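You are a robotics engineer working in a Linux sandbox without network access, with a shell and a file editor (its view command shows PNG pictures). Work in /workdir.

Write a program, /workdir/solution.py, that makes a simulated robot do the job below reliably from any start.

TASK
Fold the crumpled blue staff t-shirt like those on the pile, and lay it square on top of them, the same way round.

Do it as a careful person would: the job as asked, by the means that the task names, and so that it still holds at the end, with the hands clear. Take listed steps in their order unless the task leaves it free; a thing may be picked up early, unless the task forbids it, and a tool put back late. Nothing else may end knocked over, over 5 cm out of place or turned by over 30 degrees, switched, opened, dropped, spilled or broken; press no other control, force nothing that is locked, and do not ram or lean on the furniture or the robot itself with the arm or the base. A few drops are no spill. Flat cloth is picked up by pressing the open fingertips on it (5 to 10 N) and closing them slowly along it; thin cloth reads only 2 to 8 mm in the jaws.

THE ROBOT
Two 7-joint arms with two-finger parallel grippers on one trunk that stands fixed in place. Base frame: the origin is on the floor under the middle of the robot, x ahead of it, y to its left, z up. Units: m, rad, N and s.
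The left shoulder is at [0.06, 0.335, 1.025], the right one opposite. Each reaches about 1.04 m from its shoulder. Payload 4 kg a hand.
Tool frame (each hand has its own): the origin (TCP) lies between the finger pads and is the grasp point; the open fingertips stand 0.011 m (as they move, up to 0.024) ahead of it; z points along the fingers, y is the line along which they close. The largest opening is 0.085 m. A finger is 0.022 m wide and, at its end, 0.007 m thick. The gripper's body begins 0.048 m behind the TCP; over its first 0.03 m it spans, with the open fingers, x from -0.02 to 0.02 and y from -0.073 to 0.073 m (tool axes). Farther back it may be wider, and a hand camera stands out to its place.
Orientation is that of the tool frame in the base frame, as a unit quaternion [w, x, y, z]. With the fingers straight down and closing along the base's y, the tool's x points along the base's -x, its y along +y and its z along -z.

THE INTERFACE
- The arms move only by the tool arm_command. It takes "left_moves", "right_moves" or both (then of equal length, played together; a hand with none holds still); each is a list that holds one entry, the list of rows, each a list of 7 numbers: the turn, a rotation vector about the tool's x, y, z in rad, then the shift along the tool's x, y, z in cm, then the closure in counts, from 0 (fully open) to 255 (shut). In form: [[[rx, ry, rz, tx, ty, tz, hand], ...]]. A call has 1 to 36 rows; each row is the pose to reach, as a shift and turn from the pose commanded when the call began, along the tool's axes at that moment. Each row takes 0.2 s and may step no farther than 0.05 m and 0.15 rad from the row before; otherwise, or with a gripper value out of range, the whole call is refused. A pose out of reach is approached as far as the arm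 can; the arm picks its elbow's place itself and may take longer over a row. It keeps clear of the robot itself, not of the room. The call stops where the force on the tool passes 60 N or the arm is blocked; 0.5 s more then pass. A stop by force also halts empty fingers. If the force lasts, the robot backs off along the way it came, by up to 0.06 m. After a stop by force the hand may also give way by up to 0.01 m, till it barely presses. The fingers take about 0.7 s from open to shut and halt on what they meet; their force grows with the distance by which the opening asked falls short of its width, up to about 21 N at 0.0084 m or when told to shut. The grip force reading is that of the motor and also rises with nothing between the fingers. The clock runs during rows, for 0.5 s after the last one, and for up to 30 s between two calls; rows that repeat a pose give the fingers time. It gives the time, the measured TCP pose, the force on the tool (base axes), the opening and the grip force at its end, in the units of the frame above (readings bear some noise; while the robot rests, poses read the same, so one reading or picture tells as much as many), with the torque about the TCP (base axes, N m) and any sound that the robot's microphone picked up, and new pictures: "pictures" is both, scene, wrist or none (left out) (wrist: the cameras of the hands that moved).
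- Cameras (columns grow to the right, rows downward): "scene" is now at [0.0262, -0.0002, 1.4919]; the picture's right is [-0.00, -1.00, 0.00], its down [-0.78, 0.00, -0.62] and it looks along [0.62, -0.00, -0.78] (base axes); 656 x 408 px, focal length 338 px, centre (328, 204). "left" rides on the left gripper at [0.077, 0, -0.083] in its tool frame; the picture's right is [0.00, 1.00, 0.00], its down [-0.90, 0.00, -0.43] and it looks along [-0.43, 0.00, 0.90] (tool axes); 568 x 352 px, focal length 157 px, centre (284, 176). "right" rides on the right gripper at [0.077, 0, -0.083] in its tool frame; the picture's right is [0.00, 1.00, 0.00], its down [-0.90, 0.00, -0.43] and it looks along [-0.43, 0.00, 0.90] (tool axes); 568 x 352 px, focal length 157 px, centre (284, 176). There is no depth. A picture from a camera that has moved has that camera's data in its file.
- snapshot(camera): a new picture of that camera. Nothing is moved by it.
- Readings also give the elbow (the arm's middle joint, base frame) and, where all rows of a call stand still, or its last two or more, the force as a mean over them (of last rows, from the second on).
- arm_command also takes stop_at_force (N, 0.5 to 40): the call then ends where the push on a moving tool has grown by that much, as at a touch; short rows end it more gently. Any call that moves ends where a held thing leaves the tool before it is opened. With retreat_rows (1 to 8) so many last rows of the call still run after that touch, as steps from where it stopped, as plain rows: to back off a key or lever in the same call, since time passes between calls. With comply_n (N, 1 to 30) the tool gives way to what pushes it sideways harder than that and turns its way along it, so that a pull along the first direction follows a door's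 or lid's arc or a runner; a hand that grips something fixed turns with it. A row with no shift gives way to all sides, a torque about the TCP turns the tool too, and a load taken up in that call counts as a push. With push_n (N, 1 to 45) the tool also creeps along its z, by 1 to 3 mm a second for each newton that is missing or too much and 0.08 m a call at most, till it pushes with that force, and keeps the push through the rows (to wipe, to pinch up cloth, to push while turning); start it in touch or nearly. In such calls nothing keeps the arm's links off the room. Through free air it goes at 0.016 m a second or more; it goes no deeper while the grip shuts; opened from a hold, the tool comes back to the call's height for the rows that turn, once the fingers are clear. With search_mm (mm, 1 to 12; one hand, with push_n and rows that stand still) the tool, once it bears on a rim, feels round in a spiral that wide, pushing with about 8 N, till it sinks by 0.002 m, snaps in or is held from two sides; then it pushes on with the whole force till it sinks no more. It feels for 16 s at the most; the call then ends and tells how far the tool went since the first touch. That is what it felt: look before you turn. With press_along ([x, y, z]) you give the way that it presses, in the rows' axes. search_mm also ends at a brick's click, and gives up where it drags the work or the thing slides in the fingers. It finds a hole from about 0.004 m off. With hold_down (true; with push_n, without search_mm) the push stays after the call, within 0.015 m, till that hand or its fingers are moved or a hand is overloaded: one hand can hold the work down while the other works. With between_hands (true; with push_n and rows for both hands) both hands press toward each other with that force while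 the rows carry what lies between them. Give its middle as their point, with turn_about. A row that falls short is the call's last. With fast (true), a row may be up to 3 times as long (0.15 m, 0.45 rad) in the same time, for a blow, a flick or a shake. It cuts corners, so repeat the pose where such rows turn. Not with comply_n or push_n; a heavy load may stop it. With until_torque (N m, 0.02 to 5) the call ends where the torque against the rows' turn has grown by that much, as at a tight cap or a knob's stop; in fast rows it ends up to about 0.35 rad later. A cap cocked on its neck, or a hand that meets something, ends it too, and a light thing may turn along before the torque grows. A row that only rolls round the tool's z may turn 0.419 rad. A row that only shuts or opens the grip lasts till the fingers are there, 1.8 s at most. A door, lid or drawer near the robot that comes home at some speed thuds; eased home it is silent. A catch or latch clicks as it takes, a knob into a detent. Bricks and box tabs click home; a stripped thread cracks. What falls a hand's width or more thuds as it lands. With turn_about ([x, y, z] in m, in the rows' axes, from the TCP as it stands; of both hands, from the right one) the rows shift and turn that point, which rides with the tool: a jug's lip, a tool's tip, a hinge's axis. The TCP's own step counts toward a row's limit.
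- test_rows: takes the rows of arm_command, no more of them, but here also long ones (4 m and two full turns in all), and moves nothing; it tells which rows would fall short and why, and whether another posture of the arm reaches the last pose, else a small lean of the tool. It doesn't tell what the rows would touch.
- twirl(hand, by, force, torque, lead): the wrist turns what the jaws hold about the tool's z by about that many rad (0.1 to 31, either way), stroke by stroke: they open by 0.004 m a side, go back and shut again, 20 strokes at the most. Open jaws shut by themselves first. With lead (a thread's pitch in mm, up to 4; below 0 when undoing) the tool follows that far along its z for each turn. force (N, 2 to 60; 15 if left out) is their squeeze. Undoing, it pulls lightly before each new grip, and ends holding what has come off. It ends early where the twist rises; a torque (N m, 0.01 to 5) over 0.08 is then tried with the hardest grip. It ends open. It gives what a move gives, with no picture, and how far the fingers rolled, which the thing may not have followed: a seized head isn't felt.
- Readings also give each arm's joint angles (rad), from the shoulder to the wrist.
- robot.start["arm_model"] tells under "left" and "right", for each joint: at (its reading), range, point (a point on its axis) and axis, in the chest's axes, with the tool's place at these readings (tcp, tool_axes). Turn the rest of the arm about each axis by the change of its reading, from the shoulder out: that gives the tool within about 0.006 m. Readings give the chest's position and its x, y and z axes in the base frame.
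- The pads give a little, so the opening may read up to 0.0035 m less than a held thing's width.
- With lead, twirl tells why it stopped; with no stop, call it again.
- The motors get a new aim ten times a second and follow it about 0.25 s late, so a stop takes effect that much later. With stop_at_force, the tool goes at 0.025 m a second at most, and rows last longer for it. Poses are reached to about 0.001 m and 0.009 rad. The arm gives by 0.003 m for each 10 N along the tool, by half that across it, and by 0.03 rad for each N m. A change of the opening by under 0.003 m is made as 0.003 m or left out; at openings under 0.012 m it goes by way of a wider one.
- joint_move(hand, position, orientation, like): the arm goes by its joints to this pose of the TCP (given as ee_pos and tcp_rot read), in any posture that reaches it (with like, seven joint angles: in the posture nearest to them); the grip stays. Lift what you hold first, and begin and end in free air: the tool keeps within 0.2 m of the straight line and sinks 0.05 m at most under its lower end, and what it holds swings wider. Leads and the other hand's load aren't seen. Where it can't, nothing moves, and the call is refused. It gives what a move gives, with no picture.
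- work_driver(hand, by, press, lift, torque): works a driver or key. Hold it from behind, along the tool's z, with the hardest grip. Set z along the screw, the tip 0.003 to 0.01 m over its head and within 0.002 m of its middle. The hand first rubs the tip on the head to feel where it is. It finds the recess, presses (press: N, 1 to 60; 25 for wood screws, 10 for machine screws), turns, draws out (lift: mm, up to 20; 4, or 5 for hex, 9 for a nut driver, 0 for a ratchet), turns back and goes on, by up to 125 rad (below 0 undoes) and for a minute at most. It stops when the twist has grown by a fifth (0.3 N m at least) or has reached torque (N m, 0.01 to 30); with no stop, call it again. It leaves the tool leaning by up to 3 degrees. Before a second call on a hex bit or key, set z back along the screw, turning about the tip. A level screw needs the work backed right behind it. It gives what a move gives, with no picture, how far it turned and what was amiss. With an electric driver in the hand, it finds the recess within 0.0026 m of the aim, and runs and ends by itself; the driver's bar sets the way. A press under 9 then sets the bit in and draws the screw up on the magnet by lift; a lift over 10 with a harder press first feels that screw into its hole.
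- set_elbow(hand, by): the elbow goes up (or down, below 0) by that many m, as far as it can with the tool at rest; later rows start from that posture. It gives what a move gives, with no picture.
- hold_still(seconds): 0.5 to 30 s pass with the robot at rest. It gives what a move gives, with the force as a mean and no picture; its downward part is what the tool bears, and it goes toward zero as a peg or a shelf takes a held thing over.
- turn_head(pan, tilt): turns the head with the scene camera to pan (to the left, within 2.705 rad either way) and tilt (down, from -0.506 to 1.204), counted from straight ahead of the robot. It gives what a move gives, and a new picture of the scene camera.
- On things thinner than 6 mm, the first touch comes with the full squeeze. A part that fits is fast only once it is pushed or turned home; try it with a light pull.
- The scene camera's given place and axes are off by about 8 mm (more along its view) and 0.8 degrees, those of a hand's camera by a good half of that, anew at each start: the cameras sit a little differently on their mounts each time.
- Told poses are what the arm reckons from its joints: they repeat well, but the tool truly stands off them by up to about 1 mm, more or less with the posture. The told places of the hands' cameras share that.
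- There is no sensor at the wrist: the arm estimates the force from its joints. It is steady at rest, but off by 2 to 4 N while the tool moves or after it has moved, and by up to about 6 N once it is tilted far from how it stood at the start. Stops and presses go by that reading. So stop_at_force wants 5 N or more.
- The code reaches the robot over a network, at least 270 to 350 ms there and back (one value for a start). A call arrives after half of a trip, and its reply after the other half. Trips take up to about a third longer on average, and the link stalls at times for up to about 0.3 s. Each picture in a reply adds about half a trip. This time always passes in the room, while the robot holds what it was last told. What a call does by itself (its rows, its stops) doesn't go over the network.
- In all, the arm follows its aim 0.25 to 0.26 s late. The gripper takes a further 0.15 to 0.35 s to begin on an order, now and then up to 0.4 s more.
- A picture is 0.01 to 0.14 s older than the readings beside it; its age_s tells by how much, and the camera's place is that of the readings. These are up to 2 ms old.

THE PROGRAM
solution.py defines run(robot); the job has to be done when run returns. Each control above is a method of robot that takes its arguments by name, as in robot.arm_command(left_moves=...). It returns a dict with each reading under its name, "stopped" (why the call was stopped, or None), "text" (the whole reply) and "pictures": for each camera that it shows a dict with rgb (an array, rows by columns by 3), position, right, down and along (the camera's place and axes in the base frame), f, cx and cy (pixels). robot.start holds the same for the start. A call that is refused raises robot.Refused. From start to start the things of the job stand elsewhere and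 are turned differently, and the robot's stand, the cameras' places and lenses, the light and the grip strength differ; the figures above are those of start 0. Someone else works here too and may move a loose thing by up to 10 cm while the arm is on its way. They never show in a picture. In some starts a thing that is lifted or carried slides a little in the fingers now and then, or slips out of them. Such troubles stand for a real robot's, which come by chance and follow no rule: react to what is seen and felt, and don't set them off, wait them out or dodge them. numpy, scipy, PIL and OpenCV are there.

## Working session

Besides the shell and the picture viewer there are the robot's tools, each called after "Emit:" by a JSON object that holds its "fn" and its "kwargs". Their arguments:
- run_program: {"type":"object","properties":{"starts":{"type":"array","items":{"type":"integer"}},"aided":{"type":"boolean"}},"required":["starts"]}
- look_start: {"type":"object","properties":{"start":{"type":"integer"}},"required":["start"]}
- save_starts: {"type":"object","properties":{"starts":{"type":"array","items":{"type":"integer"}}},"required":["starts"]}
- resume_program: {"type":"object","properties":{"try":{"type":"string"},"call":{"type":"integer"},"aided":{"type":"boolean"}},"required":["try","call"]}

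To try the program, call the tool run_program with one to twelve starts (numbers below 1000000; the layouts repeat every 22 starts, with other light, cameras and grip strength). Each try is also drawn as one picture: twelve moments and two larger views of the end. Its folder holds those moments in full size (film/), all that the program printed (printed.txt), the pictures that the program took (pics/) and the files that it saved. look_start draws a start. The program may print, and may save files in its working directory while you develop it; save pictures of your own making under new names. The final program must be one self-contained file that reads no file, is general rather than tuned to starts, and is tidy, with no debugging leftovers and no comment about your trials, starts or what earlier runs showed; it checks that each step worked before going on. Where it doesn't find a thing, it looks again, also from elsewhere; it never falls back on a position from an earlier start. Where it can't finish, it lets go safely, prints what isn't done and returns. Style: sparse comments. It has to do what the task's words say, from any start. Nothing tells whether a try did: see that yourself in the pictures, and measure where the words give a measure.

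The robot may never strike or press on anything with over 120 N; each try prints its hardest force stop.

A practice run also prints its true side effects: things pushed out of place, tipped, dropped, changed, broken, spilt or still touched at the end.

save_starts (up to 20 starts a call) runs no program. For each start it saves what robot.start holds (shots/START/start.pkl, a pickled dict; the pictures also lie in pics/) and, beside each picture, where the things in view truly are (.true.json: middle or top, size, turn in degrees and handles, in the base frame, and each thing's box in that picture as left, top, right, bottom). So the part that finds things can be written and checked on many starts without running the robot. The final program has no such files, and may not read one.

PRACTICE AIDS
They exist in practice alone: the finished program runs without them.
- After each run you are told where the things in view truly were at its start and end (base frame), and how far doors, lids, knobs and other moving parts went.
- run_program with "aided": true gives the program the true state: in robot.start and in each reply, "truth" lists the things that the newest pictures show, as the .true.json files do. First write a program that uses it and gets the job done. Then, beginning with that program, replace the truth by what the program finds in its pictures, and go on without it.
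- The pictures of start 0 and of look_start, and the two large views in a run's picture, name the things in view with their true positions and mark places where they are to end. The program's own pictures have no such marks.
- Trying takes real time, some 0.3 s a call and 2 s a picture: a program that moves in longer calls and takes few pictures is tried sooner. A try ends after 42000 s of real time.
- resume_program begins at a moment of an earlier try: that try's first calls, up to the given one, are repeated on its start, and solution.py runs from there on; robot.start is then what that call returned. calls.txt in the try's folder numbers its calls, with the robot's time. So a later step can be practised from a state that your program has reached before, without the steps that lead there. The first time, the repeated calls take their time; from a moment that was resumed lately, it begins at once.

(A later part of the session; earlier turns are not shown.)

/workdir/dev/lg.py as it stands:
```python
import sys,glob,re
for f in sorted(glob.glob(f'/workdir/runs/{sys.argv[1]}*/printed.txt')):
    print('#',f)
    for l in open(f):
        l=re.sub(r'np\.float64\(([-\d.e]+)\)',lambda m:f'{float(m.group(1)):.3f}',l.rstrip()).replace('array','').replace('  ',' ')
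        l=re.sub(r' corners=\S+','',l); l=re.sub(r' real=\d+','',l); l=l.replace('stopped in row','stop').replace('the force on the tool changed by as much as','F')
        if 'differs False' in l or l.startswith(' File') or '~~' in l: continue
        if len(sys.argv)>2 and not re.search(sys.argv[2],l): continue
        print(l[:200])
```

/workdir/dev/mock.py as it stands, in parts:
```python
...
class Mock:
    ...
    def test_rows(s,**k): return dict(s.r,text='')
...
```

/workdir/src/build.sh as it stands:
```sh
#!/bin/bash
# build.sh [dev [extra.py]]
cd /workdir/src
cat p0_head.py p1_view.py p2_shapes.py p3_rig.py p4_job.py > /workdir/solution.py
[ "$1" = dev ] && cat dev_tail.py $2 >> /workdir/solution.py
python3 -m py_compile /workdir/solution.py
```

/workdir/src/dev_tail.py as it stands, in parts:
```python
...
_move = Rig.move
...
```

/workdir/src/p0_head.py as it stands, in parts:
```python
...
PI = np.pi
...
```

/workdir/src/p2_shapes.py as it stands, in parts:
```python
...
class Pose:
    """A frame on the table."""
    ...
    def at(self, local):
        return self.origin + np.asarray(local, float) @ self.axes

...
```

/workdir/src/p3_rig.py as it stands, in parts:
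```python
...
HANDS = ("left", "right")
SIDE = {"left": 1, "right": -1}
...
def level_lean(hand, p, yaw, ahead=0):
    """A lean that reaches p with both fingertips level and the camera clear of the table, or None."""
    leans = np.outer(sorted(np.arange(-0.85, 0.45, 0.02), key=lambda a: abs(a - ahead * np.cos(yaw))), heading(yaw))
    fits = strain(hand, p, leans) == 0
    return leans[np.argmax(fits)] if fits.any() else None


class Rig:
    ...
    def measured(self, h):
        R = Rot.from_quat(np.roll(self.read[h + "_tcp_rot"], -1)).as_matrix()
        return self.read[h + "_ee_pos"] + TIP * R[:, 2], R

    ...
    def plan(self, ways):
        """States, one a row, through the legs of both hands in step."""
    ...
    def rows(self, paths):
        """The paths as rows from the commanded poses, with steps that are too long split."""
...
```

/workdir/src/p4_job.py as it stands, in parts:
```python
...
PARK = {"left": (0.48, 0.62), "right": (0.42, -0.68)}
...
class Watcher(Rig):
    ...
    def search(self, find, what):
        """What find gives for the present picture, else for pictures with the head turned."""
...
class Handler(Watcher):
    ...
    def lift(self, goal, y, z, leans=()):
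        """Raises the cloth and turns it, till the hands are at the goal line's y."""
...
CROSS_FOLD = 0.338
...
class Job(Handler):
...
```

View /workdir/pics/t.png

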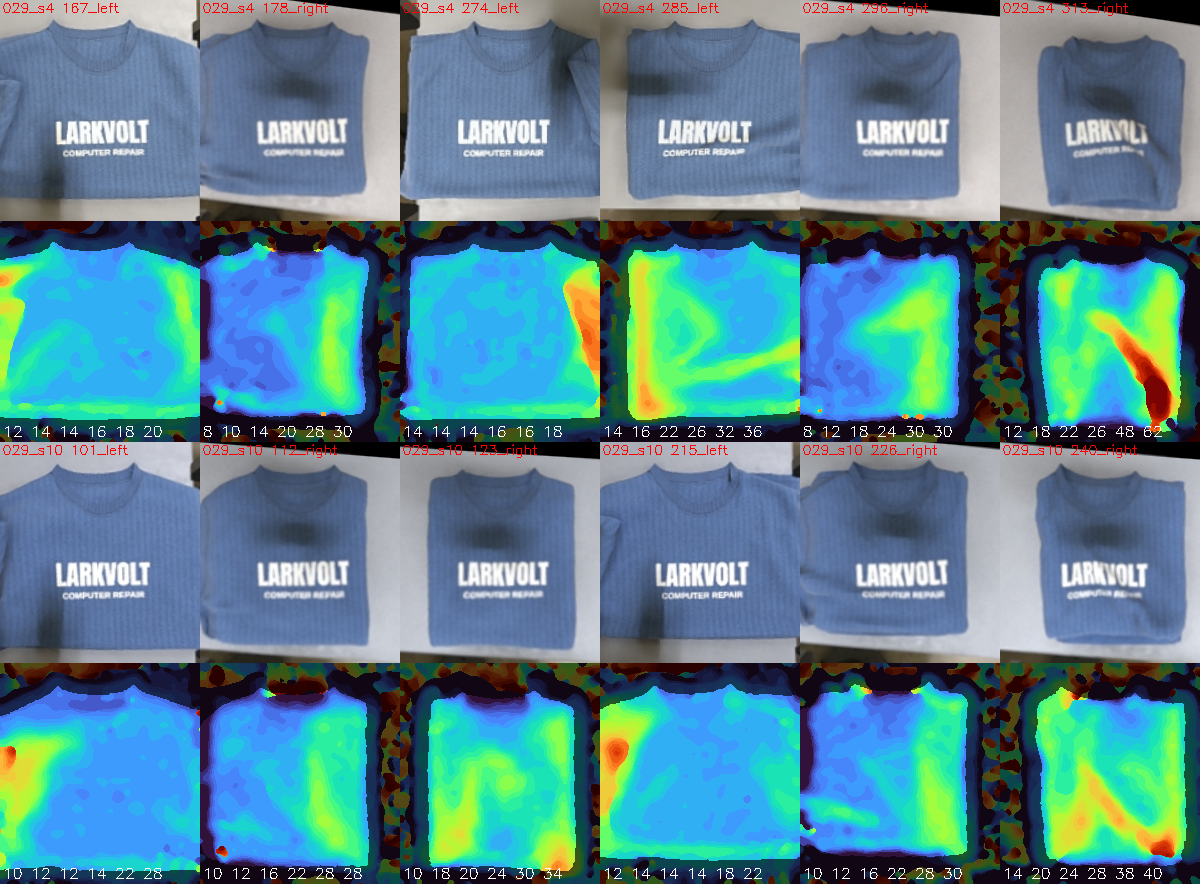

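```bash
cd /workdir; python3 dev/lg.py 029_start10 > /tmp/a10; python3 dev/lg.py 029_start4 > /tmp/a4; grep -n -B6 -A1 'Attempt 1' /tmp/a10 | cut -c1-220; echo; grep -B5 'Attempt 2' /tmp/a10 | cut -c1-200; echo ---- s10 att3; awk '/Attempt 2/,/Attempt 3/' /tmp/a10 | awk '/measure_fold/{f=1} f' | grep -v -E 'check_smooth\]|\[mark' | cut -c1-170;  echo ---- s10 att4; awk '/Attempt 3/,/Attempt 4/' /tmp/a10 | awk '/measure_fold/{f=1} f' | grep -v -E 'check_smooth\]|\[mark' | cut -c1-170
```

```text
39- == spread (([0.757, 0.415]), 85.900)
40- == cross_spots ({'left': ([0.925, 0.041]), 'right': ([0.514, 0.071])}, {'left': 3.070, 'right': -3.214})
41-[grab] t=102.9 | l [0.923 0.041 0.839] e=3/7 F=[ 0. 0. -1.] g=50.8 | r [0.512 0.069 0.84 ] e=2/4 F=[ 1. -1. 1.] g=50.4
42-[grab] t=105.8 | l [0.926 0.041 0.756] e=1/6 F=[-0. -0. -0.] g=48.8 | r [0.513 0.07 0.75 ] e=1/4 F=[0. 0. 2.] g=50.4
43-[grab] t=112.6 | l [0.932 0.041 0.755] e=0/5 F=[-1. -0. 8.] g=7.2 | r [0.514 0.071 0.751] e=0/9 F=[1. 0. 8.] g=7.2
44-[lift] t=117.9 stop 16 (left hand): the arm was blocked (arm near the other arm); the commanded | l [0.902 0.423 1.07 ] e=0/9 F=[-0. 0. 0.] g=6.5 | r [0.47 0.427 1.071] e=0/4 F=[2. 1. 1.] g=4.0
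45:Attempt 1 failed: stop 16 (left hand): the arm was blocked (arm near the other arm); the commanded pose is now the measured one
46-[recover] t=125.1 | r [ 0.42 -0.68  1.052] e=2/4 F=[-0. -1. 2.] g=65.2

 == corner_spots ({'left': ([0.702, 0.392]), 'right': ([ 0.614, -0.022])}, {'left': 1.363, 'right': -1.779})
[grab] t=183.5 | l [0.701 0.391 0.844] e=3/10 F=[-1. 0. -1.] g=41.6 | r [ 0.615 -0.024 0.838] e=4/8 F=[-1. -0. 2.] g=41.9
[grab] t=186.2 | l [0.703 0.393 0.749] e=1/9 F=[-0. 1. 2.] g=41.6 | r [ 0.614 -0.024 0.751] e=2/8 F=[ 1. -2. 2.] g=41.9
[grab] t=193.2 | l [0.703 0.393 0.751] e=0/7 F=[0. 2. 5.] g=2.9 | r [ 0.614 -0.023 0.752] e=0/13 F=[ 2. -1. 6.] g=3.6
[lift] t=194.8 stop 3 (left hand): the held thing left the tool; the commanded pose is now the | l [0.676 0.384 0.826] e=0/7 F=[-1. 1. -1.] g=0.0 | r [ 0.594 -0.034 0.831] e=0/8 F=[0. 0. 1.] g=3.6
Attempt 2 failed: stop 3 (left hand): the held thing left the tool; the commanded pose is now the measured one
---- s10 att3
 == measure_fold (([0.677, 0.271]), -91.600) 0.14400000000000002
 == mark (([0.678, 0.271]), -91.600)
 == measure_fold (([0.678, 0.271]), -91.600) 0.14400000000000002
 == check_smooth 0.016000000000000014
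[grab] t=388.7 | l [0.551 0.386 0.842] e=1/13 F=[-0. -0. -0.] g=58.9 | r [0.542 0.154 0.844] e=4/6 F=[-0. -1. 2.] g=59.9
[grab] t=392.0 | l [0.55 0.386 0.751] e=1/9 F=[-1. 1. 0.] g=58.9 | r [0.543 0.154 0.75 ] e=0/4 F=[-0. -2. 1.] g=55.3
[grab] t=395.9 | l [0.551 0.385 0.752] e=0/10 F=[-0. 1. 11.] g=7.2 | r [0.544 0.156 0.753] e=0/10 F=[ 0. -1. 10.] g=7.6
[lift] t=400.3 | l [0.525 0.14 1.253] e=8/10 F=[ 3. 2. -1.] g=6.5 | r [0.759 0.155 1.253] e=9/8 F=[-3. -0. 2.] g=6.8
[lay] t=404.2 | l [ 0.554 -0.277 0.839] e=3/9 F=[-0. 0. 1.] g=6.5 | r [ 0.792 -0.261 0.837] e=5/13 F=[-2. -1. 2.] g=6.8
[lay] t=405.6 | l [ 0.558 -0.336 0.803] e=1/9 F=[-0. 3. 5.] g=6.5 | r [ 0.793 -0.319 0.804] e=2/9 F=[0. 0. 4.] g=6.8
[look] t=413.2 | l [0.476 0.619 1.054] e=6/9 F=[-1. -0. -0.] g=41.6 | r [ 0.419 -0.678 1.053] e=4/11 F=[ 2. -1. 1.] g=41.9
   top_z=0.805 own_corners=[[0.808,-0.024,0.742],[0.82,-0.24,0.783],[0.744,-0.146,0.78],[0.704,0.117,0.753]] lies_open=0.41 neck=[0.873,-0.198,0.781]
 == mark (([ 0.659, -0.222]), 4.300)
 == check_smooth 0.028000000000000025
[grab] t=430.5 | l [ 0.539 -0.086 0.875] e=6/8 F=[-0. -0. -0.] g=58.3 | r [ 0.768 -0.072 0.876] e=5/13 F=[-1. -1. 2.] g=59.9
[grab] t=432.8 | l [ 0.536 -0.086 0.793] e=1/8 F=[ 0. 0. -1.] g=58.3 | r [ 0.77 -0.07  0.791] e=1/5 F=[ 1. -1. 2.] g=57.2
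[grab] t=440.0 | l [ 0.538 -0.089 0.795] e=0/6 F=[-1. -0. 10.] g=6.5 | r [ 0.771 -0.068 0.794] e=0/15 F=[ 2. -1. 9.] g=6.8
[lift] t=442.9 | l [ 0.552 -0.29  1.015] e=10/10 F=[ 1. -0. -1.] g=4.3 | r [ 0.792 -0.274 1.016] e=9/9 F=[-0. 0. -1.] g=6.8
[lay] t=445.4 | l [ 0.54 -0.124 0.842] e=3/5 F=[-0. -1. -0.] g=4.3 | r [ 0.781 -0.109 0.841] e=1/7 F=[1. 0. 3.] g=6.8
[lay] t=446.9 | l [ 0.539 -0.075 0.808] e=2/2 F=[ 0. -3. 3.] g=4.9 | r [ 0.776 -0.058 0.806] e=1/7 F=[ 1. -2. 2.] g=6.8
[look] t=452.8 | l [0.478 0.618 1.054] e=5/10 F=[-2. 0. -1.] g=41.6 | r [ 0.423 -0.681 1.05 ] e=3/5 F=[ 0. -1. 1.] g=41.6
   top_z=0.819 own_corners=[[0.823,-0.12,0.783],[0.821,-0.239,0.782],[0.744,-0.146,0.78],[0.729,-0.218,0.784]] lies_open=0.31 neck=[0.875,-0.168,0.781]
 == mark (([ 0.663, -0.188]), 3.500)
 == check_smooth 0.03400000000000003
Attempt 3 failed: forced
---- s10 att4
 == measure_fold (([0.676, 0.284]), -91.400) 0.123
 == mark (([0.677, 0.284]), -91.300)
 == measure_fold (([0.677, 0.284]), -91.300) 0.123
 == check_smooth 0.020000000000000018
[grab] t=809.9 | l [0.547 0.38 0.841] e=2/4 F=[-0. 0. -0.] g=60.5 | r [0.544 0.132 0.844] e=4/6 F=[ 0. -0. 2.] g=58.9
[grab] t=811.8 | l [0.548 0.379 0.752] e=2/4 F=[-0. 0. 2.] g=57.2 | r [0.542 0.131 0.75 ] e=0/5 F=[ 2. -1. 1.] g=59.2
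[grab] t=818.8 | l [0.549 0.38 0.752] e=0/8 F=[ 1. -0. 9.] g=7.2 | r [0.543 0.133 0.753] e=0/10 F=[ 1. 0. 10.] g=6.5
[lift] t=823.5 | l [0.535 0.14 1.254] e=6/9 F=[ 4. 1. -1.] g=6.5 | r [0.786 0.156 1.256] e=7/4 F=[-6. -1. 2.] g=5.9
[lay] t=827.3 | l [ 0.563 -0.281 0.84 ] e=3/7 F=[ 0. 1. -0.] g=6.5 | r [ 0.82 -0.263 0.838] e=4/7 F=[-1. -0. 0.] g=5.9
[lay] t=828.8 | l [ 0.569 -0.336 0.803] e=2/8 F=[0. 3. 6.] g=6.5 | r [ 0.821 -0.319 0.803] e=2/4 F=[0. 0. 3.] g=5.9
[look] t=837.1 | l [0.483 0.618 1.052] e=4/7 F=[-1. 1. 0.] g=41.6 | r [ 0.419 -0.68  1.048] e=2/2 F=[1. 0. 1.] g=41.9
   top_z=0.809 own_corners=[[0.837,-0.012,0.742],[0.86,-0.276,0.781],[0.737,-0.164,0.78],[0.686,0.119,0.754]] lies_open=0.4 neck=[0.862,-0.187,0.787]
 == mark (([ 0.648, -0.225]), 4.700)
 == check_smooth 0.030000000000000027
[grab] t=856.0 | l [ 0.542 -0.087 0.876] e=5/5 F=[ 0. -1. -0.] g=59.2 | r [ 0.792 -0.069 0.882] e=2/6 F=[1. 0. 3.] g=59.9
[grab] t=858.5 | l [ 0.545 -0.089 0.793] e=1/5 F=[0. 0. 0.] g=59.2 | r [ 0.792 -0.069 0.792] e=1/6 F=[ 1. -2. 2.] g=57.2
[grab] t=862.5 | l [ 0.547 -0.091 0.794] e=0/9 F=[-1. 0. 11.] g=4.9 | r [ 0.793 -0.072 0.794] e=0/10 F=[-1. -4. 10.] g=4.0
[grab] t=864.5 | r [ 0.782 -0.07  0.811] e=10/5 F=[ 1. -2. 3.] g=65.5
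[grab] t=865.5 | r [ 0.784 -0.073 0.791] e=1/5 F=[1. 0. 2.] g=65.5
[grab] t=872.7 | r [ 0.786 -0.072 0.794] e=0/17 F=[ 0. -2. 11.] g=7.2
[lift] t=875.6 | l [ 0.567 -0.289 1.016] e=9/7 F=[-1. 0. -1.] g=4.3 | r [ 0.813 -0.275 1.016] e=10/3 F=[-1. -2. 1.] g=6.5
[lay] t=878.1 | l [ 0.557 -0.125 0.841] e=2/5 F=[-0. -1. -1.] g=4.3 | r [ 0.805 -0.108 0.839] e=1/3 F=[ 2. -2. 3.] g=6.5
[lay] t=879.6 | l [ 0.554 -0.076 0.808] e=3/3 F=[ 1. -2. 3.] g=4.3 | r [ 0.801 -0.059 0.807] e=2/6 F=[-0. -2. 4.] g=6.8
[look] t=884.9 | l [0.482 0.62 1.051] e=2/8 F=[-1. 0. -0.] g=41.2 | r [ 0.42 -0.68  1.048] e=2/5 F=[ 1. -1. 3.] g=41.6
   top_z=0.834 own_corners=[[0.854,-0.15,0.784],[0.862,-0.271,0.781],[0.737,-0.164,0.78],[0.743,-0.225,0.784]] lies_open=0.28 neck=[0.869,-0.139,0.786]
 == mark (([ 0.664, -0.16 ]), 4.200)
 == check_smooth 0.040000000000000036
Attempt 4 failed: the shirt does not lie square on the pile
```

```bash
cd /workdir; echo ---- s4 att3; awk '/Attempt 2/,/Attempt 3/' /tmp/a4 | awk '/measure_fold/{f=1} f' | grep -v -E 'check_smooth\]|\[mark' | cut -c1-250;  echo ---- s4 att4; awk '/Attempt 3/,/Attempt 4/' /tmp/a4 | awk '/measure_fold/{f=1} f' | grep -v -E 'check_smooth\]|\[mark' | cut -c1-170; grep -h 'find_pile' /tmp/a4 /tmp/a10
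```

```text
---- s4 att3
 == measure_fold (([0.682, 0.285]), -90.800) 0.126
 == mark (([0.682, 0.285]), -90.800)
 == measure_fold (([0.682, 0.285]), -90.800) 0.126
 == check_smooth 0.026000000000000023
[grab] t=617.5 | l [0.553 0.381 0.841] e=1/6 F=[-0. -1. 0.] g=58.0 | r [0.543 0.132 0.841] e=5/10 F=[-0. 0. -0.] g=58.8
[grab] t=619.5 | l [0.553 0.381 0.75 ] e=1/4 F=[0. 0. 1.] g=58.5 | r [0.548 0.13 0.75 ] e=1/6 F=[1. 2. 2.] g=59.1
[grab] t=627.0 | l [0.555 0.381 0.752] e=0/9 F=[-2. -2. 10.] g=8.1 | r [0.55 0.132 0.753] e=0/8 F=[-1. 1. 10.] g=6.7
[lift] t=631.7 | l [0.518 0.135 1.256] e=4/8 F=[ 2. 1. -1.] g=6.7 | r [0.773 0.159 1.252] e=8/10 F=[-4. -0. -2.] g=6.4
[lay] t=638.5 | l [ 0.565 -0.289 0.84 ] e=1/6 F=[-1. 0. -2.] g=6.7 | r [ 0.82 -0.262 0.839] e=2/5 F=[-1. -0. -2.] g=6.4
[lay] t=640.0 | l [ 0.571 -0.343 0.804] e=2/7 F=[1. 2. 3.] g=7.3 | r [ 0.824 -0.315 0.802] e=2/8 F=[-2. 3. 2.] g=6.4
[look] t=651.6 | l [0.476 0.619 1.047] e=5/5 F=[-1. 0. -1.] g=42.0 | r [ 0.423 -0.681 1.05 ] e=3/7 F=[ 1. 0. -1.] g=41.7
   top_z=0.809 own_corners=[[0.831,-0.008,0.742],[0.859,-0.293,0.781],[0.732,-0.167,0.783],[0.675,0.116,0.756]] lies_open=0.41 neck=[0.866,-0.186,0.781]
 == mark (([ 0.651, -0.228]), 7.400)
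 == check_smooth 0.030000000000000027
   SAID left hand out of reach, approached as far as the arm can: row 17 (row 17: the arm would meet the other arm; short by 0.043 m and 0.035 rad) left joints allow a turn about the tool's z of: [4.5
   SAID left hand out of reach, approached as far as the arm can: row 1 (row 1: the arm would meet the other arm; short by 0.022 m and 0.017 rad) left joints allow a turn about the tool's z of: [1.222
[grab] t=672.0 | l [ 0.538 -0.076 0.885] e=21/13 F=[ 1. 4. -1.] g=58.8 | r [ 0.787 -0.066 0.879] e=1/8 F=[ 1. 1. -1.] g=58.8
Attempt 3 failed: the cloth is out of reach
---- s4 att4
 == measure_fold (([0.653, 0.131]), 90.200) 0.126
 == check_smooth 0.018000000000000016
[grab] t=1026.7 | r [0.525 0.036 0.837] e=4/11 F=[-1. 0. -0.] g=58.5 | l [0.522 0.287 0.84 ] e=1/2 F=[-1. 1. 1.] g=58.5
[grab] t=1029.2 | r [0.521 0.036 0.751] e=2/6 F=[-0. 2. 1.] g=58.5 | l [0.522 0.286 0.749] e=1/3 F=[-0. 1. 3.] g=58.5
[grab] t=1031.7 | r [0.525 0.039 0.753] e=0/6 F=[-1. 2. 11.] g=5.9 | l [0.525 0.286 0.752] e=0/10 F=[-2. -2. 10.] g=7.3
[lift] t=1036.9 | l [ 0.793 -0.141 1.286] e=8/6 F=[-7. 2. 0.] g=6.4 | r [ 0.543 -0.141 1.284] e=7/13 F=[ 2. 2. -2.] g=4.8
[lay] t=1041.5 | l [0.801 0.277 0.8 ] e=5/7 F=[-3. 2. 2.] g=5.9 | r [0.544 0.279 0.804] e=5/7 F=[ 0. 0. -2.] g=4.8
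[lay] t=1043.0 | l [0.798 0.329 0.763] e=2/8 F=[-2. -2. 3.] g=6.4 | r [0.545 0.331 0.763] e=3/8 F=[ 0. -1. 1.] g=4.8
[look] t=1050.3 | l [0.48 0.621 1.047] e=3/2 F=[-0. -1. 2.] g=42.3 | r [ 0.422 -0.681 1.041] e=9/9 F=[ 0. 1. -1.] g=41.7
   top_z=0.795 own_corners=[[0.835,0.31,0.742],[0.828,-0.016,0.742],[0.71,-0.128,0.792],[0.711,0.214,0.741]] lies_open=0.41 neck=[0.843,0.207,0.747]
 == mark (([0.632, 0.232]), 0.200)
 == measure_fold (([0.632, 0.232]), 0.200) 0.12100000000000001
 == check_smooth 0.028000000000000025
[grab] t=1066.8 | l [0.543 0.1  0.841] e=1/1 F=[0. 0. 0.] g=58.0 | r [0.788 0.103 0.847] e=6/7 F=[-1. 1. -1.] g=58.8
[grab] t=1069.2 | l [0.543 0.1  0.754] e=1/1 F=[2. 1. 0.] g=58.5 | r [0.788 0.103 0.755] e=1/7 F=[-1. -0. -1.] g=58.8
[grab] t=1076.0 | l [0.544 0.099 0.755] e=0/15 F=[ 1. 2. 10.] g=6.7 | r [0.791 0.107 0.756] e=0/13 F=[-1. 2. 10.] g=6.7
[lift] t=1079.5 | l [0.521 0.139 1.253] e=8/4 F=[ 4. 1. -2.] g=6.4 | r [0.778 0.156 1.248] e=12/11 F=[-4. 2. -5.] g=6.4
[lay] t=1083.5 | l [ 0.566 -0.288 0.841] e=2/4 F=[1. 1. 0.] g=6.4 | r [ 0.817 -0.263 0.838] e=2/5 F=[-2. 0. -2.] g=6.4
[lay] t=1084.9 | l [ 0.571 -0.343 0.803] e=2/4 F=[1. 3. 0.] g=6.4 | r [ 0.824 -0.315 0.803] e=2/6 F=[-1. 1. 1.] g=6.4
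[look] t=1091.7 | l [0.481 0.619 1.049] e=2/3 F=[-3. 0. 2.] g=41.7 | r [ 0.422 -0.681 1.05 ] e=3/6 F=[ 0. 2. -1.] g=41.7
   top_z=0.809 own_corners=[[0.829,-0.007,0.743],[0.836,-0.211,0.781],[0.717,-0.155,0.788],[0.712,0.092,0.745]] lies_open=0.38 neck=[0.869,-0.235,0.784]
 == mark (([ 0.662, -0.237]), 4.900)
 == check_smooth 0.030000000000000027
   SAID left hand out of reach, approached as far as the arm can: row 17 (row 17: the arm would meet the other arm; short by 0.012 m and 0.0 rad) left joints allow a turn
[grab] t=1107.7 | l [ 0.559 -0.089 0.884] e=13/9 F=[0. 0. 1.] g=59.6 | r [ 0.804 -0.079 0.879] e=2/11 F=[0. 2. 0.] g=57.1
[grab] t=1110.1 | l [ 0.561 -0.102 0.793] e=1/9 F=[1. 0. 0.] g=59.6 | r [ 0.804 -0.079 0.79 ] e=2/9 F=[-2. 1. -1.] g=57.7
[grab] t=1116.7 | l [ 0.563 -0.102 0.795] e=0/3 F=[ 2. 3. 11.] g=7.3 | r [ 0.806 -0.08  0.793] e=0/7 F=[-1. -1. 10.] g=3.6
[grab] t=1118.6 | r [ 0.794 -0.08  0.808] e=12/8 F=[-0. 1. -1.] g=64.7
[grab] t=1119.8 | r [ 0.796 -0.081 0.79 ] e=1/10 F=[-1. 2. -1.] g=64.7
[grab] t=1125.6 | r [ 0.801 -0.082 0.793] e=0/9 F=[-0. -0. 11.] g=5.3
[grab] t=1127.6 | r [ 0.788 -0.081 0.807] e=13/10 F=[-1. 2. -2.] g=71.7
[grab] t=1128.7 | r [ 0.791 -0.084 0.79 ] e=1/9 F=[-2. 2. -2.] g=71.7
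[grab] t=1136.5 | r [ 0.795 -0.085 0.792] e=0/5 F=[-2. 0. 12.] g=7.6
[lift] t=1139.4 | l [ 0.572 -0.294 1.018] e=7/13 F=[ 2. 0. -0.] g=6.4 | r [ 0.812 -0.27  1.011] e=14/12 F=[-3. 2. -2.] g=7.3
[lay] t=1141.9 | l [ 0.559 -0.132 0.839] e=2/13 F=[ 2. 1. -0.] g=6.4 | r [ 0.797 -0.107 0.84 ] e=1/5 F=[-1. 0. -1.] g=7.3
[lay] t=1143.4 | l [ 0.554 -0.082 0.806] e=2/3 F=[ 2. -0. 1.] g=6.7 | r [ 0.792 -0.057 0.805] e=2/6 F=[-3. 0. -2.] g=7.3
[look] t=1149.2 | l [0.482 0.62 1.05 ] e=2/6 F=[-1. 0. -0.] g=41.7 | r [ 0.421 -0.68  1.048] e=2/8 F=[-0. 1. -0.] g=42.0
   top_z=0.845 own_corners=[[0.838,-0.109,0.781],[0.84,-0.198,0.781],[0.721,-0.144,0.78],[0.771,-0.185,0.781]] lies_open=0.28 neck=[0.869,-0.144,0.781]
 == mark (([ 0.672, -0.154]), 8.300)
Attempt 4 failed: the shirt has wrinkles, 0.060 m high
 == find_pile None (([ 0.713, -0.507]), 1.700)
 == find_pile None (([ 0.709, -0.503]), 1.600)
 == find_pile None (([ 0.701, -0.184]), 4.400)
 == find_pile None (([ 0.701, -0.185]), 4.300)
 == find_pile None (([ 0.712, -0.502]), 2.900)
 == find_pile None (([ 0.712, -0.502]), 2.900)
 == find_pile None (([ 0.712, -0.502]), 2.900)
 == find_pile None (([ 0.7 , -0.186]), 5.900)
 == find_pile None (([ 0.7 , -0.186]), 5.900)
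 == find_pile None (([ 0.711, -0.501]), 3.100)
 == find_pile None (([ 0.711, -0.501]), 3.100)
 == find_pile None (([ 0.702, -0.185]), 5.500)
 == find_pile None (([ 0.713, -0.506]), 1.400)
 == find_pile None (([ 0.709, -0.503]), 1.400)
 == find_pile None (([ 0.701, -0.182]), 4.000)
 == find_pile None (([ 0.701, -0.189]), 5.000)
 == find_pile None (([ 0.709, -0.503]), 2.300)
 == find_pile None (([ 0.709, -0.503]), 2.300)
 == find_pile None (([ 0.703, -0.184]), 4.000)
```

```bash
cd /workdir; for r in 023_start0 023_start5 024_start2 024_start6 024_start13 024_start8 025_start2 025_start8 028_start8; do echo "## $r"; python3 dev/lg.py $r | awk '/measure_fold/{f=1} f' | grep -E '^\[grab.*e=0/.*F=\[[^]]*(9|10|11|12|13)\.\]|^\[lift' | sed -E 's/ e=[0-9]+\/[0-9]+//g; s/F=\[[^]]*\]//g' | cut -c1-110; done
```

```text
## 023_start0
[grab] t=228.8 | r [0.573 0.034 0.752]  g=8.4 | l [0.586 0.28 0.753]  g=8.0
[lift] t=233.7 | l [ 0.792 -0.139 1.288]  g=6.8 | r [ 0.544 -0.141 1.283]  g=7.2
[grab] t=261.7 | l [0.549 0.086 0.756]  g=6.4 | r [0.799 0.094 0.756]  g=6.0
[lift] t=265.2 | l [0.529 0.139 1.254]  g=6.0 | r [0.788 0.158 1.251]  g=5.6
[grab] t=300.9 | l [ 0.56 -0.085 0.794]  g=4.8 | r [ 0.811 -0.075 0.793]  g=6.4
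[lift] t=306.9 | l [ 0.559 -0.292 1.011]  g=4.4 | r [ 0.816 -0.277 1.013]  g=4.8
## 023_start5
[grab] t=175.8 | r [0.556 0.037 0.752]  g=6.4 | l [0.554 0.282 0.752]  g=6.7
[lift] t=180.7 | l [ 0.791 -0.139 1.287]  g=6.4 | r [ 0.541 -0.144 1.28 ]  g=5.3
[grab] t=208.5 | l [0.545 0.08 0.756]  g=6.7 | r [0.797 0.09 0.756]  g=7.3
[lift] t=212.0 | l [0.517 0.141 1.255]  g=6.4 | r [0.777 0.154 1.248]  g=6.4
[grab] t=244.4 | l [ 0.546 -0.089 0.795]  g=3.6 | r [ 0.794 -0.074 0.792]  g=3.6
[grab] t=250.9 | r [ 0.798 -0.074 0.793]  g=7.3
[lift] t=257.8 | l [ 0.55 -0.291 1.019]  g=3.6 | r [ 0.812 -0.274 1.01 ]  g=6.4
## 024_start2
[grab] t=224.3 | r [0.572 0.04 0.753]  g=6.4 | l [0.574 0.281 0.752]  g=6.1
[lift] t=229.2 | l [ 0.786 -0.143 1.284]  g=5.1 | r [ 0.542 -0.144 1.283]  g=5.1
[grab] t=260.6 | l [0.556 0.079 0.756]  g=6.4 | r [0.785 0.102 0.756]  g=6.4
[lift] t=264.1 | l [0.512 0.138 1.254]  g=6.1 | r [0.752 0.155 1.249]  g=6.1
[grab] t=295.9 | l [ 0.526 -0.094 0.794]  g=4.5 | r [ 0.757 -0.067 0.793]  g=3.5
[grab] t=306.1 | r [ 0.75 -0.067 0.793]  g=6.4
[lift] t=309.0 | l [ 0.55 -0.287 1.018]  g=4.0 | r [ 0.782 -0.274 1.015]  g=6.1
## 024_start6
[grab] t=162.6 | r [0.542 0.038 0.752]  g=6.8 | l [0.544 0.274 0.752]  g=4.9
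[grab] t=169.1 | l [0.547 0.264 0.752]  g=7.2
[lift] t=174.2 | l [ 0.774 -0.138 1.287]  g=6.8 | r [ 0.545 -0.142 1.284]  g=6.5
[grab] t=207.0 | l [0.558 0.085 0.756]  g=6.8 | r [0.787 0.109 0.757]  g=5.2
[lift] t=210.5 | l [0.504 0.136 1.254]  g=5.9 | r [0.743 0.16 1.252]  g=4.9
[grab] t=241.2 | l [ 0.533 -0.087 0.794]  g=3.2 | r [ 0.761 -0.065 0.792]  g=4.3
[grab] t=251.4 | r [ 0.755 -0.065 0.792]  g=5.9
[lift] t=254.2 | l [ 0.548 -0.29  1.017]  g=2.3 | r [ 0.777 -0.272 1.013]  g=4.3
## 024_start13
[grab] t=288.6 | r [0.564 0.031 0.752]  g=6.8 | l [0.56 0.262 0.752]  g=7.6
[lift] t=293.6 | l [ 0.782 -0.137 1.286]  g=6.8 | r [ 0.545 -0.144 1.282]  g=6.5
[grab] t=323.3 | l [0.546 0.083 0.756]  g=7.2 | r [0.775 0.084 0.755]  g=7.2
[lift] t=326.8 | l [0.495 0.134 1.255]  g=6.5 | r [0.733 0.154 1.248]  g=6.8
[grab] t=356.1 | l [ 0.528 -0.094 0.793]  g=4.2 | r [ 0.753 -0.069 0.792]  g=5.3
[lift] t=359.1 | l [ 0.542 -0.296 1.018]  g=3.4 | r [ 0.776 -0.274 1.013]  g=4.6
## 024_start8
[grab] t=214.4 | r [0.555 0.034 0.753]  g=8.0 | l [0.548 0.257 0.754]  g=8.0
[lift] t=219.3 | l [ 0.776 -0.14  1.284]  g=7.1 | r [ 0.541 -0.144 1.284]  g=6.8
[grab] t=248.2 | l [0.537 0.08 0.755]  g=6.8 | r [0.754 0.092 0.756]  g=7.7
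[lift] t=251.7 | l [0.494 0.14 1.253]  g=6.5 | r [0.721 0.155 1.25 ]  g=6.5
[grab] t=281.8 | l [ 0.537 -0.074 0.792]  g=6.5 | r [ 0.754 -0.089 0.793]  g=6.8
[lift] t=285.4 | l [ 0.542 -0.291 1.017]  g=4.4 | r [ 0.767 -0.273 1.016]  g=4.8
## 025_start2
[grab] t=223.8 | r [0.574 0.038 0.753]  g=6.7 | l [0.572 0.277 0.752]  g=6.4
[lift] t=228.7 | l [ 0.788 -0.144 1.286]  g=6.1 | r [ 0.546 -0.146 1.281]  g=6.7
[grab] t=257.6 | l [0.55 0.094 0.756]  g=4.8 | r [0.791 0.102 0.758]  g=8.3
[lift] t=261.2 | l [0.534 0.143 1.255]  g=4.5 | r [0.783 0.154 1.252]  g=7.7
[grab] t=290.9 | l [ 0.561 -0.092 0.794]  g=4.5 | r [ 0.801 -0.08  0.794]  g=6.1
[lift] t=293.9 | l [ 0.563 -0.291 1.015]  g=4.5 | r [ 0.811 -0.278 1.012]  g=6.1
## 025_start8
[grab] t=172.4 | r [0.547 0.02 0.751]  g=6.0 | l [0.556 0.262 0.754]  g=7.1
[lift] t=177.4 | l [ 0.791 -0.14  1.283]  g=6.5 | r [ 0.54 -0.144 1.283]  g=4.8
[grab] t=208.1 | l [0.542 0.086 0.754]  g=5.6 | r [0.789 0.078 0.758]  g=6.8
[lift] t=211.6 | l [0.516 0.139 1.254]  g=4.8 | r [0.774 0.163 1.247]  g=6.5
[grab] t=246.4 | l [ 0.575 -0.09  0.793]  g=6.5 | r [ 0.821 -0.076 0.793]  g=4.4
[grab] t=258.1 | r [ 0.816 -0.08  0.794]  g=7.1
[lift] t=261.2 | l [ 0.562 -0.288 1.013]  g=4.4 | r [ 0.81 -0.264 1.014]  g=6.5
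## 028_start8
[grab] t=176.2 | r [0.531 0.042 0.752]  g=7.7 | l [0.528 0.29 0.752]  g=7.1
[lift] t=181.4 | l [ 0.795 -0.141 1.286]  g=6.5 | r [ 0.545 -0.143 1.283]  g=7.1
[grab] t=222.1 | l [0.549 0.085 0.755]  g=7.1 | r [0.794 0.104 0.756]  g=6.8
[lift] t=225.5 | l [0.515 0.144 1.253]  g=6.5 | r [0.771 0.159 1.251]  g=6.5
[grab] t=262.6 | l [ 0.554 -0.095 0.794]  g=6.5 | r [ 0.797 -0.079 0.793]  g=7.1
[lift] t=265.6 | l [ 0.557 -0.286 1.014]  g=4.4 | r [ 0.809 -0.267 1.015]  g=6.0
```

```bash
cd /workdir; ls runs/029_start10/pics | grep png | awk -F_ '($1>110&&$1<124)||($1>224&&$1<241)' | tr '\n' ' '; echo; ls runs/029_start4/pics | grep png | awk -F_ '($1>295)' | tr '\n' ' '
```

```text
111_scene.png 112_right.png 113_right.png 114_right.png 115_right.png 116_scene.png 119_scene.png 122_scene.png 123_right.png 225_scene.png 226_right.png 227_right.png 228_right.png 229_right.png 230_scene.png 236_scene.png 239_scene.png 240_right.png 
296_right.png 297_right.png 298_right.png 299_right.png 300_scene.png 309_scene.png 312_scene.png 313_right.png 314_right.png 315_right.png 316_right.png 318_scene.png 319_scene.png 323_scene.png 
```

```bash
cd /workdir/src
cat > extra.py <<'EOF'

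import re
DEV_PICS = False
def probe(job, robot, h, by):
    path = job.plan({h: [dict(by=by, pace=0.01)]})
    t = robot.test_rows(**job.rows(path))['text']
    m = re.search(r'rows? (\d+)', t)
    return (int(m.group(1)) if m and 'short' in t else 99), t[:160].replace('\n', ' ')
def home(job):
    _move(job, {h: [dict(xy=(0.55, SIDE[h] * 0.25), z=1.0, lean=(0, 0), yaw=SIDE[h] * PI)] for h in HANDS})
def run(robot):
    job = Job(robot); job.table = 0.74
    home(job)
    for name, y, leans in (('now', 0.45, {}), ('r.35', 0.45, {'right': (0, 0.35)}), ('r.6', 0.45, {'right': (0, 0.6)}), ('r.3.4', 0.45, {'right': (0.3, 0.4)}),
                           ('r.4 l-.3', 0.45, {'right': (0, 0.4), 'left': (0, -0.3)}), ('r.3.6', 0.45, {'right': (0.3, 0.6)}), ('r.6.3', 0.45, {'right': (0.6, 0.3)})):
        _move(job, {'left': [dict(xy=(0.93, 0.04), z=0.86, yaw=3.07, grip=255)], 'right': [dict(xy=(0.514, 0.07), z=0.86, yaw=-3.21, grip=255)]})
        job.carry = lambda ways: print('   ', name, _move(job, ways), [(h, job.measured(h)[0], job.read[h + '_elbow']) for h in HANDS])
        goal = Pose((0.47 + 0.207, 0.035), 0)
        job.lift(goal, y, 1.125, {h: np.array(v) for h, v in leans.items()})
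        print('C', name, probe(job, robot, 'right', (0, 0.15, 0)), probe(job, robot, 'right', (-0.12, 0, 0))[0], probe(job, robot, 'right', (0.12, 0, 0))[0], flush=True)
        _move(job, {'left': [dict(xy=(0.89, 0.1), z=0.9, lean=(0, 0))], 'right': [dict(xy=(0.47, 0.05), z=0.9, lean=(0, 0))]})
    for ang in (0.12, 0.0):
        for duck, z in ((0.5, 0.88), (0.65, 0.88), (0.8, 0.88), (0.5, 0.84), (0.65, 0.84)):
            home(job)
            _move(job, {h: [dict(xy=PARK[h], z=1.05)] for h in HANDS})
            m = Pose((0.655, -0.228), ang); spots = {'left': m.at([-0.1, 0.14]), 'right': m.at([0.14, 0.14])}
            yaws = {h: SIDE[h] * ((SIDE[h] * (m.angle + PI)) % (2 * PI)) for h in HANDS}
            leans = {h: level_lean(h, np.r_[spots[h], 0.79], yaws[h], duck * (h == 'left')) for h in HANDS}
            why = _move(job, {h: [dict(xy=spots[h], z=z, yaw=yaws[h], lean=leans[h], grip=80)] for h in HANDS})
            print('B', ang, duck, z, why, leans, [round(1000 * np.linalg.norm(job.measured(h)[0][:2] - spots[h])) for h in HANDS], probe(job, robot, 'left', (0, -0.15, 0)), [job.read[h + '_elbow'] for h in HANDS], flush=True)
            _move(job, {'left': [dict(by=(-0.03, 0.2, 0.1))], 'right': [dict(by=(0, -0.15, 0.1))]})
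EOF
./build.sh dev extra.py
```

```text
(no output)
```

Emit:
{"fn": "run_program", "kwargs": {"starts": [0], "aided": true}}

```text
start 0: the program ran to its end; ended at 235 s after 95 calls; force stops 0; side effects: none; picture: runs/030_start0/film.png
truly, at the start (base frame, m): blue staff t-shirt middle [0.627, 0.056, 0.761], its own corners (two of the hem, then the upper outer ends) [[0.542, -0.045, 0.742], [0.545, -0.078, 0.742], [0.507, 0.159, 0.742], [0.59, 0.282, 0.747]], the middle of its top edge [0.721, 0.218, 0.745], 27% lying open
truly, at the end (base frame, m): blue staff t-shirt middle [0.627, 0.056, 0.761], its own corners (two of the hem, then the upper outer ends) [[0.542, -0.045, 0.742], [0.545, -0.078, 0.742], [0.507, 0.159, 0.742], [0.59, 0.282, 0.747]], the middle of its top edge [0.721, 0.218, 0.745], 27% lying open; folded blue t-shirt middle [0.71, -0.504, 0.769], turned -89.0 degrees; folded blue t-shirt middle [0.716, -0.512, 0.749], turned -91.0 degrees
   SAID left hand out of reach, approached as far as the arm can: row 17 (row 17: the arm would meet the other arm; short by 0.013 m and 0.0 rad) left joints allow a turn about the tool's z of: [4.887, -1.222] right joints allow a turn about the tool's z of: [0.0, -3.491] the right forearm leant on something, up to 20 N
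B 0.12 0.5 0.84 None {'left': array([0.486, 0.059]), 'right': array([0.189, 0.023])} [11, 1] (3, 'left hand would fall short: row 3, 4, 5, 6, 7, 8, 9, 10, 11, 12, 13, 14, 15 (row 3: the arm would meet the other arm; short by 0.01 m and 0.0 rad; no clear post') [[0.3751, 0.1769, 1.258], [0.4311, -0.208, 1.182]]
B 0.12 0.65 0.84 None {'left': array([0.645, 0.078]), 'right': array([0.189, 0.023])} [1, 2] (7, 'left hand would fall short: row 7, 8, 9, 10, 11, 12, 13, 14, 15 (row 7: the arm would meet the other arm; short by 0.009 m and 0.0 rad; no clear posture reaches') [[0.3569, 0.147, 1.2601], [0.4272, -0.207, 1.1901]]
B 0.0 0.5 0.88 None {'left': array([ 0.51, -0.  ]), 'right': array([0.23, 0.  ])} [2, 3] (3, 'left hand would fall short: row 3, 4, 5, 6, 7, 8, 9, 10, 11, 12, 13, 14, 15 (row 3: the arm would meet the other arm; short by 0.009 m and 0.0 rad; no clear pos') [[0.3709, 0.205, 1.2791], [0.4167, -0.2071, 1.2101]]
B 0.0 0.65 0.88 None {'left': array([ 0.65, -0.  ]), 'right': array([0.23, 0.  ])} [1, 2] (6, 'left hand would fall short: row 6, 8, 9, 10, 11, 12, 13, 14, 15 (row 6: the arm would meet the other arm; short by 0.01 m and 0.0 rad; no clear posture reaches ') [[0.3541, 0.1881, 1.2899], [0.4153, -0.201, 1.209]]
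B 0.0 0.8 0.88 None {'left': array([ 0.81, -0.  ]), 'right': array([0.23, 0.  ])} [1, 3] (11, 'left hand would fall short: row 11, 12, 13, 14, 15 (row 11: the arm would meet the other arm; short by 0.004 m and 0.0 rad; no clear posture reaches the last po') [[0.3402, 0.165, 1.292], [0.4139, -0.1969, 1.2091]]
B 0.0 0.5 0.84 None {'left': array([ 0.51, -0.  ]), 'right': array([0.23, 0.  ])} [1, 2] (1, 'left hand would fall short: row 1, 2, 3, 4, 5, 6, 7, 8, 9, 10, 11, 12, 13, 14, 15 (row 1: the arm would meet the other arm; short by 0.009 m and 0.0 rad; no cle') [[0.2529, 0.1081, 1.3251], [0.421, -0.1891, 1.1888]]
B 0.0 0.65 0.84 None {'left': array([ 0.65, -0.  ]), 'right': array([0.23, 0.  ])} [1, 1] (10, 'left hand would fall short: row 10, 11, 12, 13, 14, 15 (row 10: the arm would meet the other arm; short by 0.01 m and 0.0 rad; no clear posture reaches the last') [[0.2179, 0.0809, 1.3249], [0.4198, -0.1849, 1.1869]]
```

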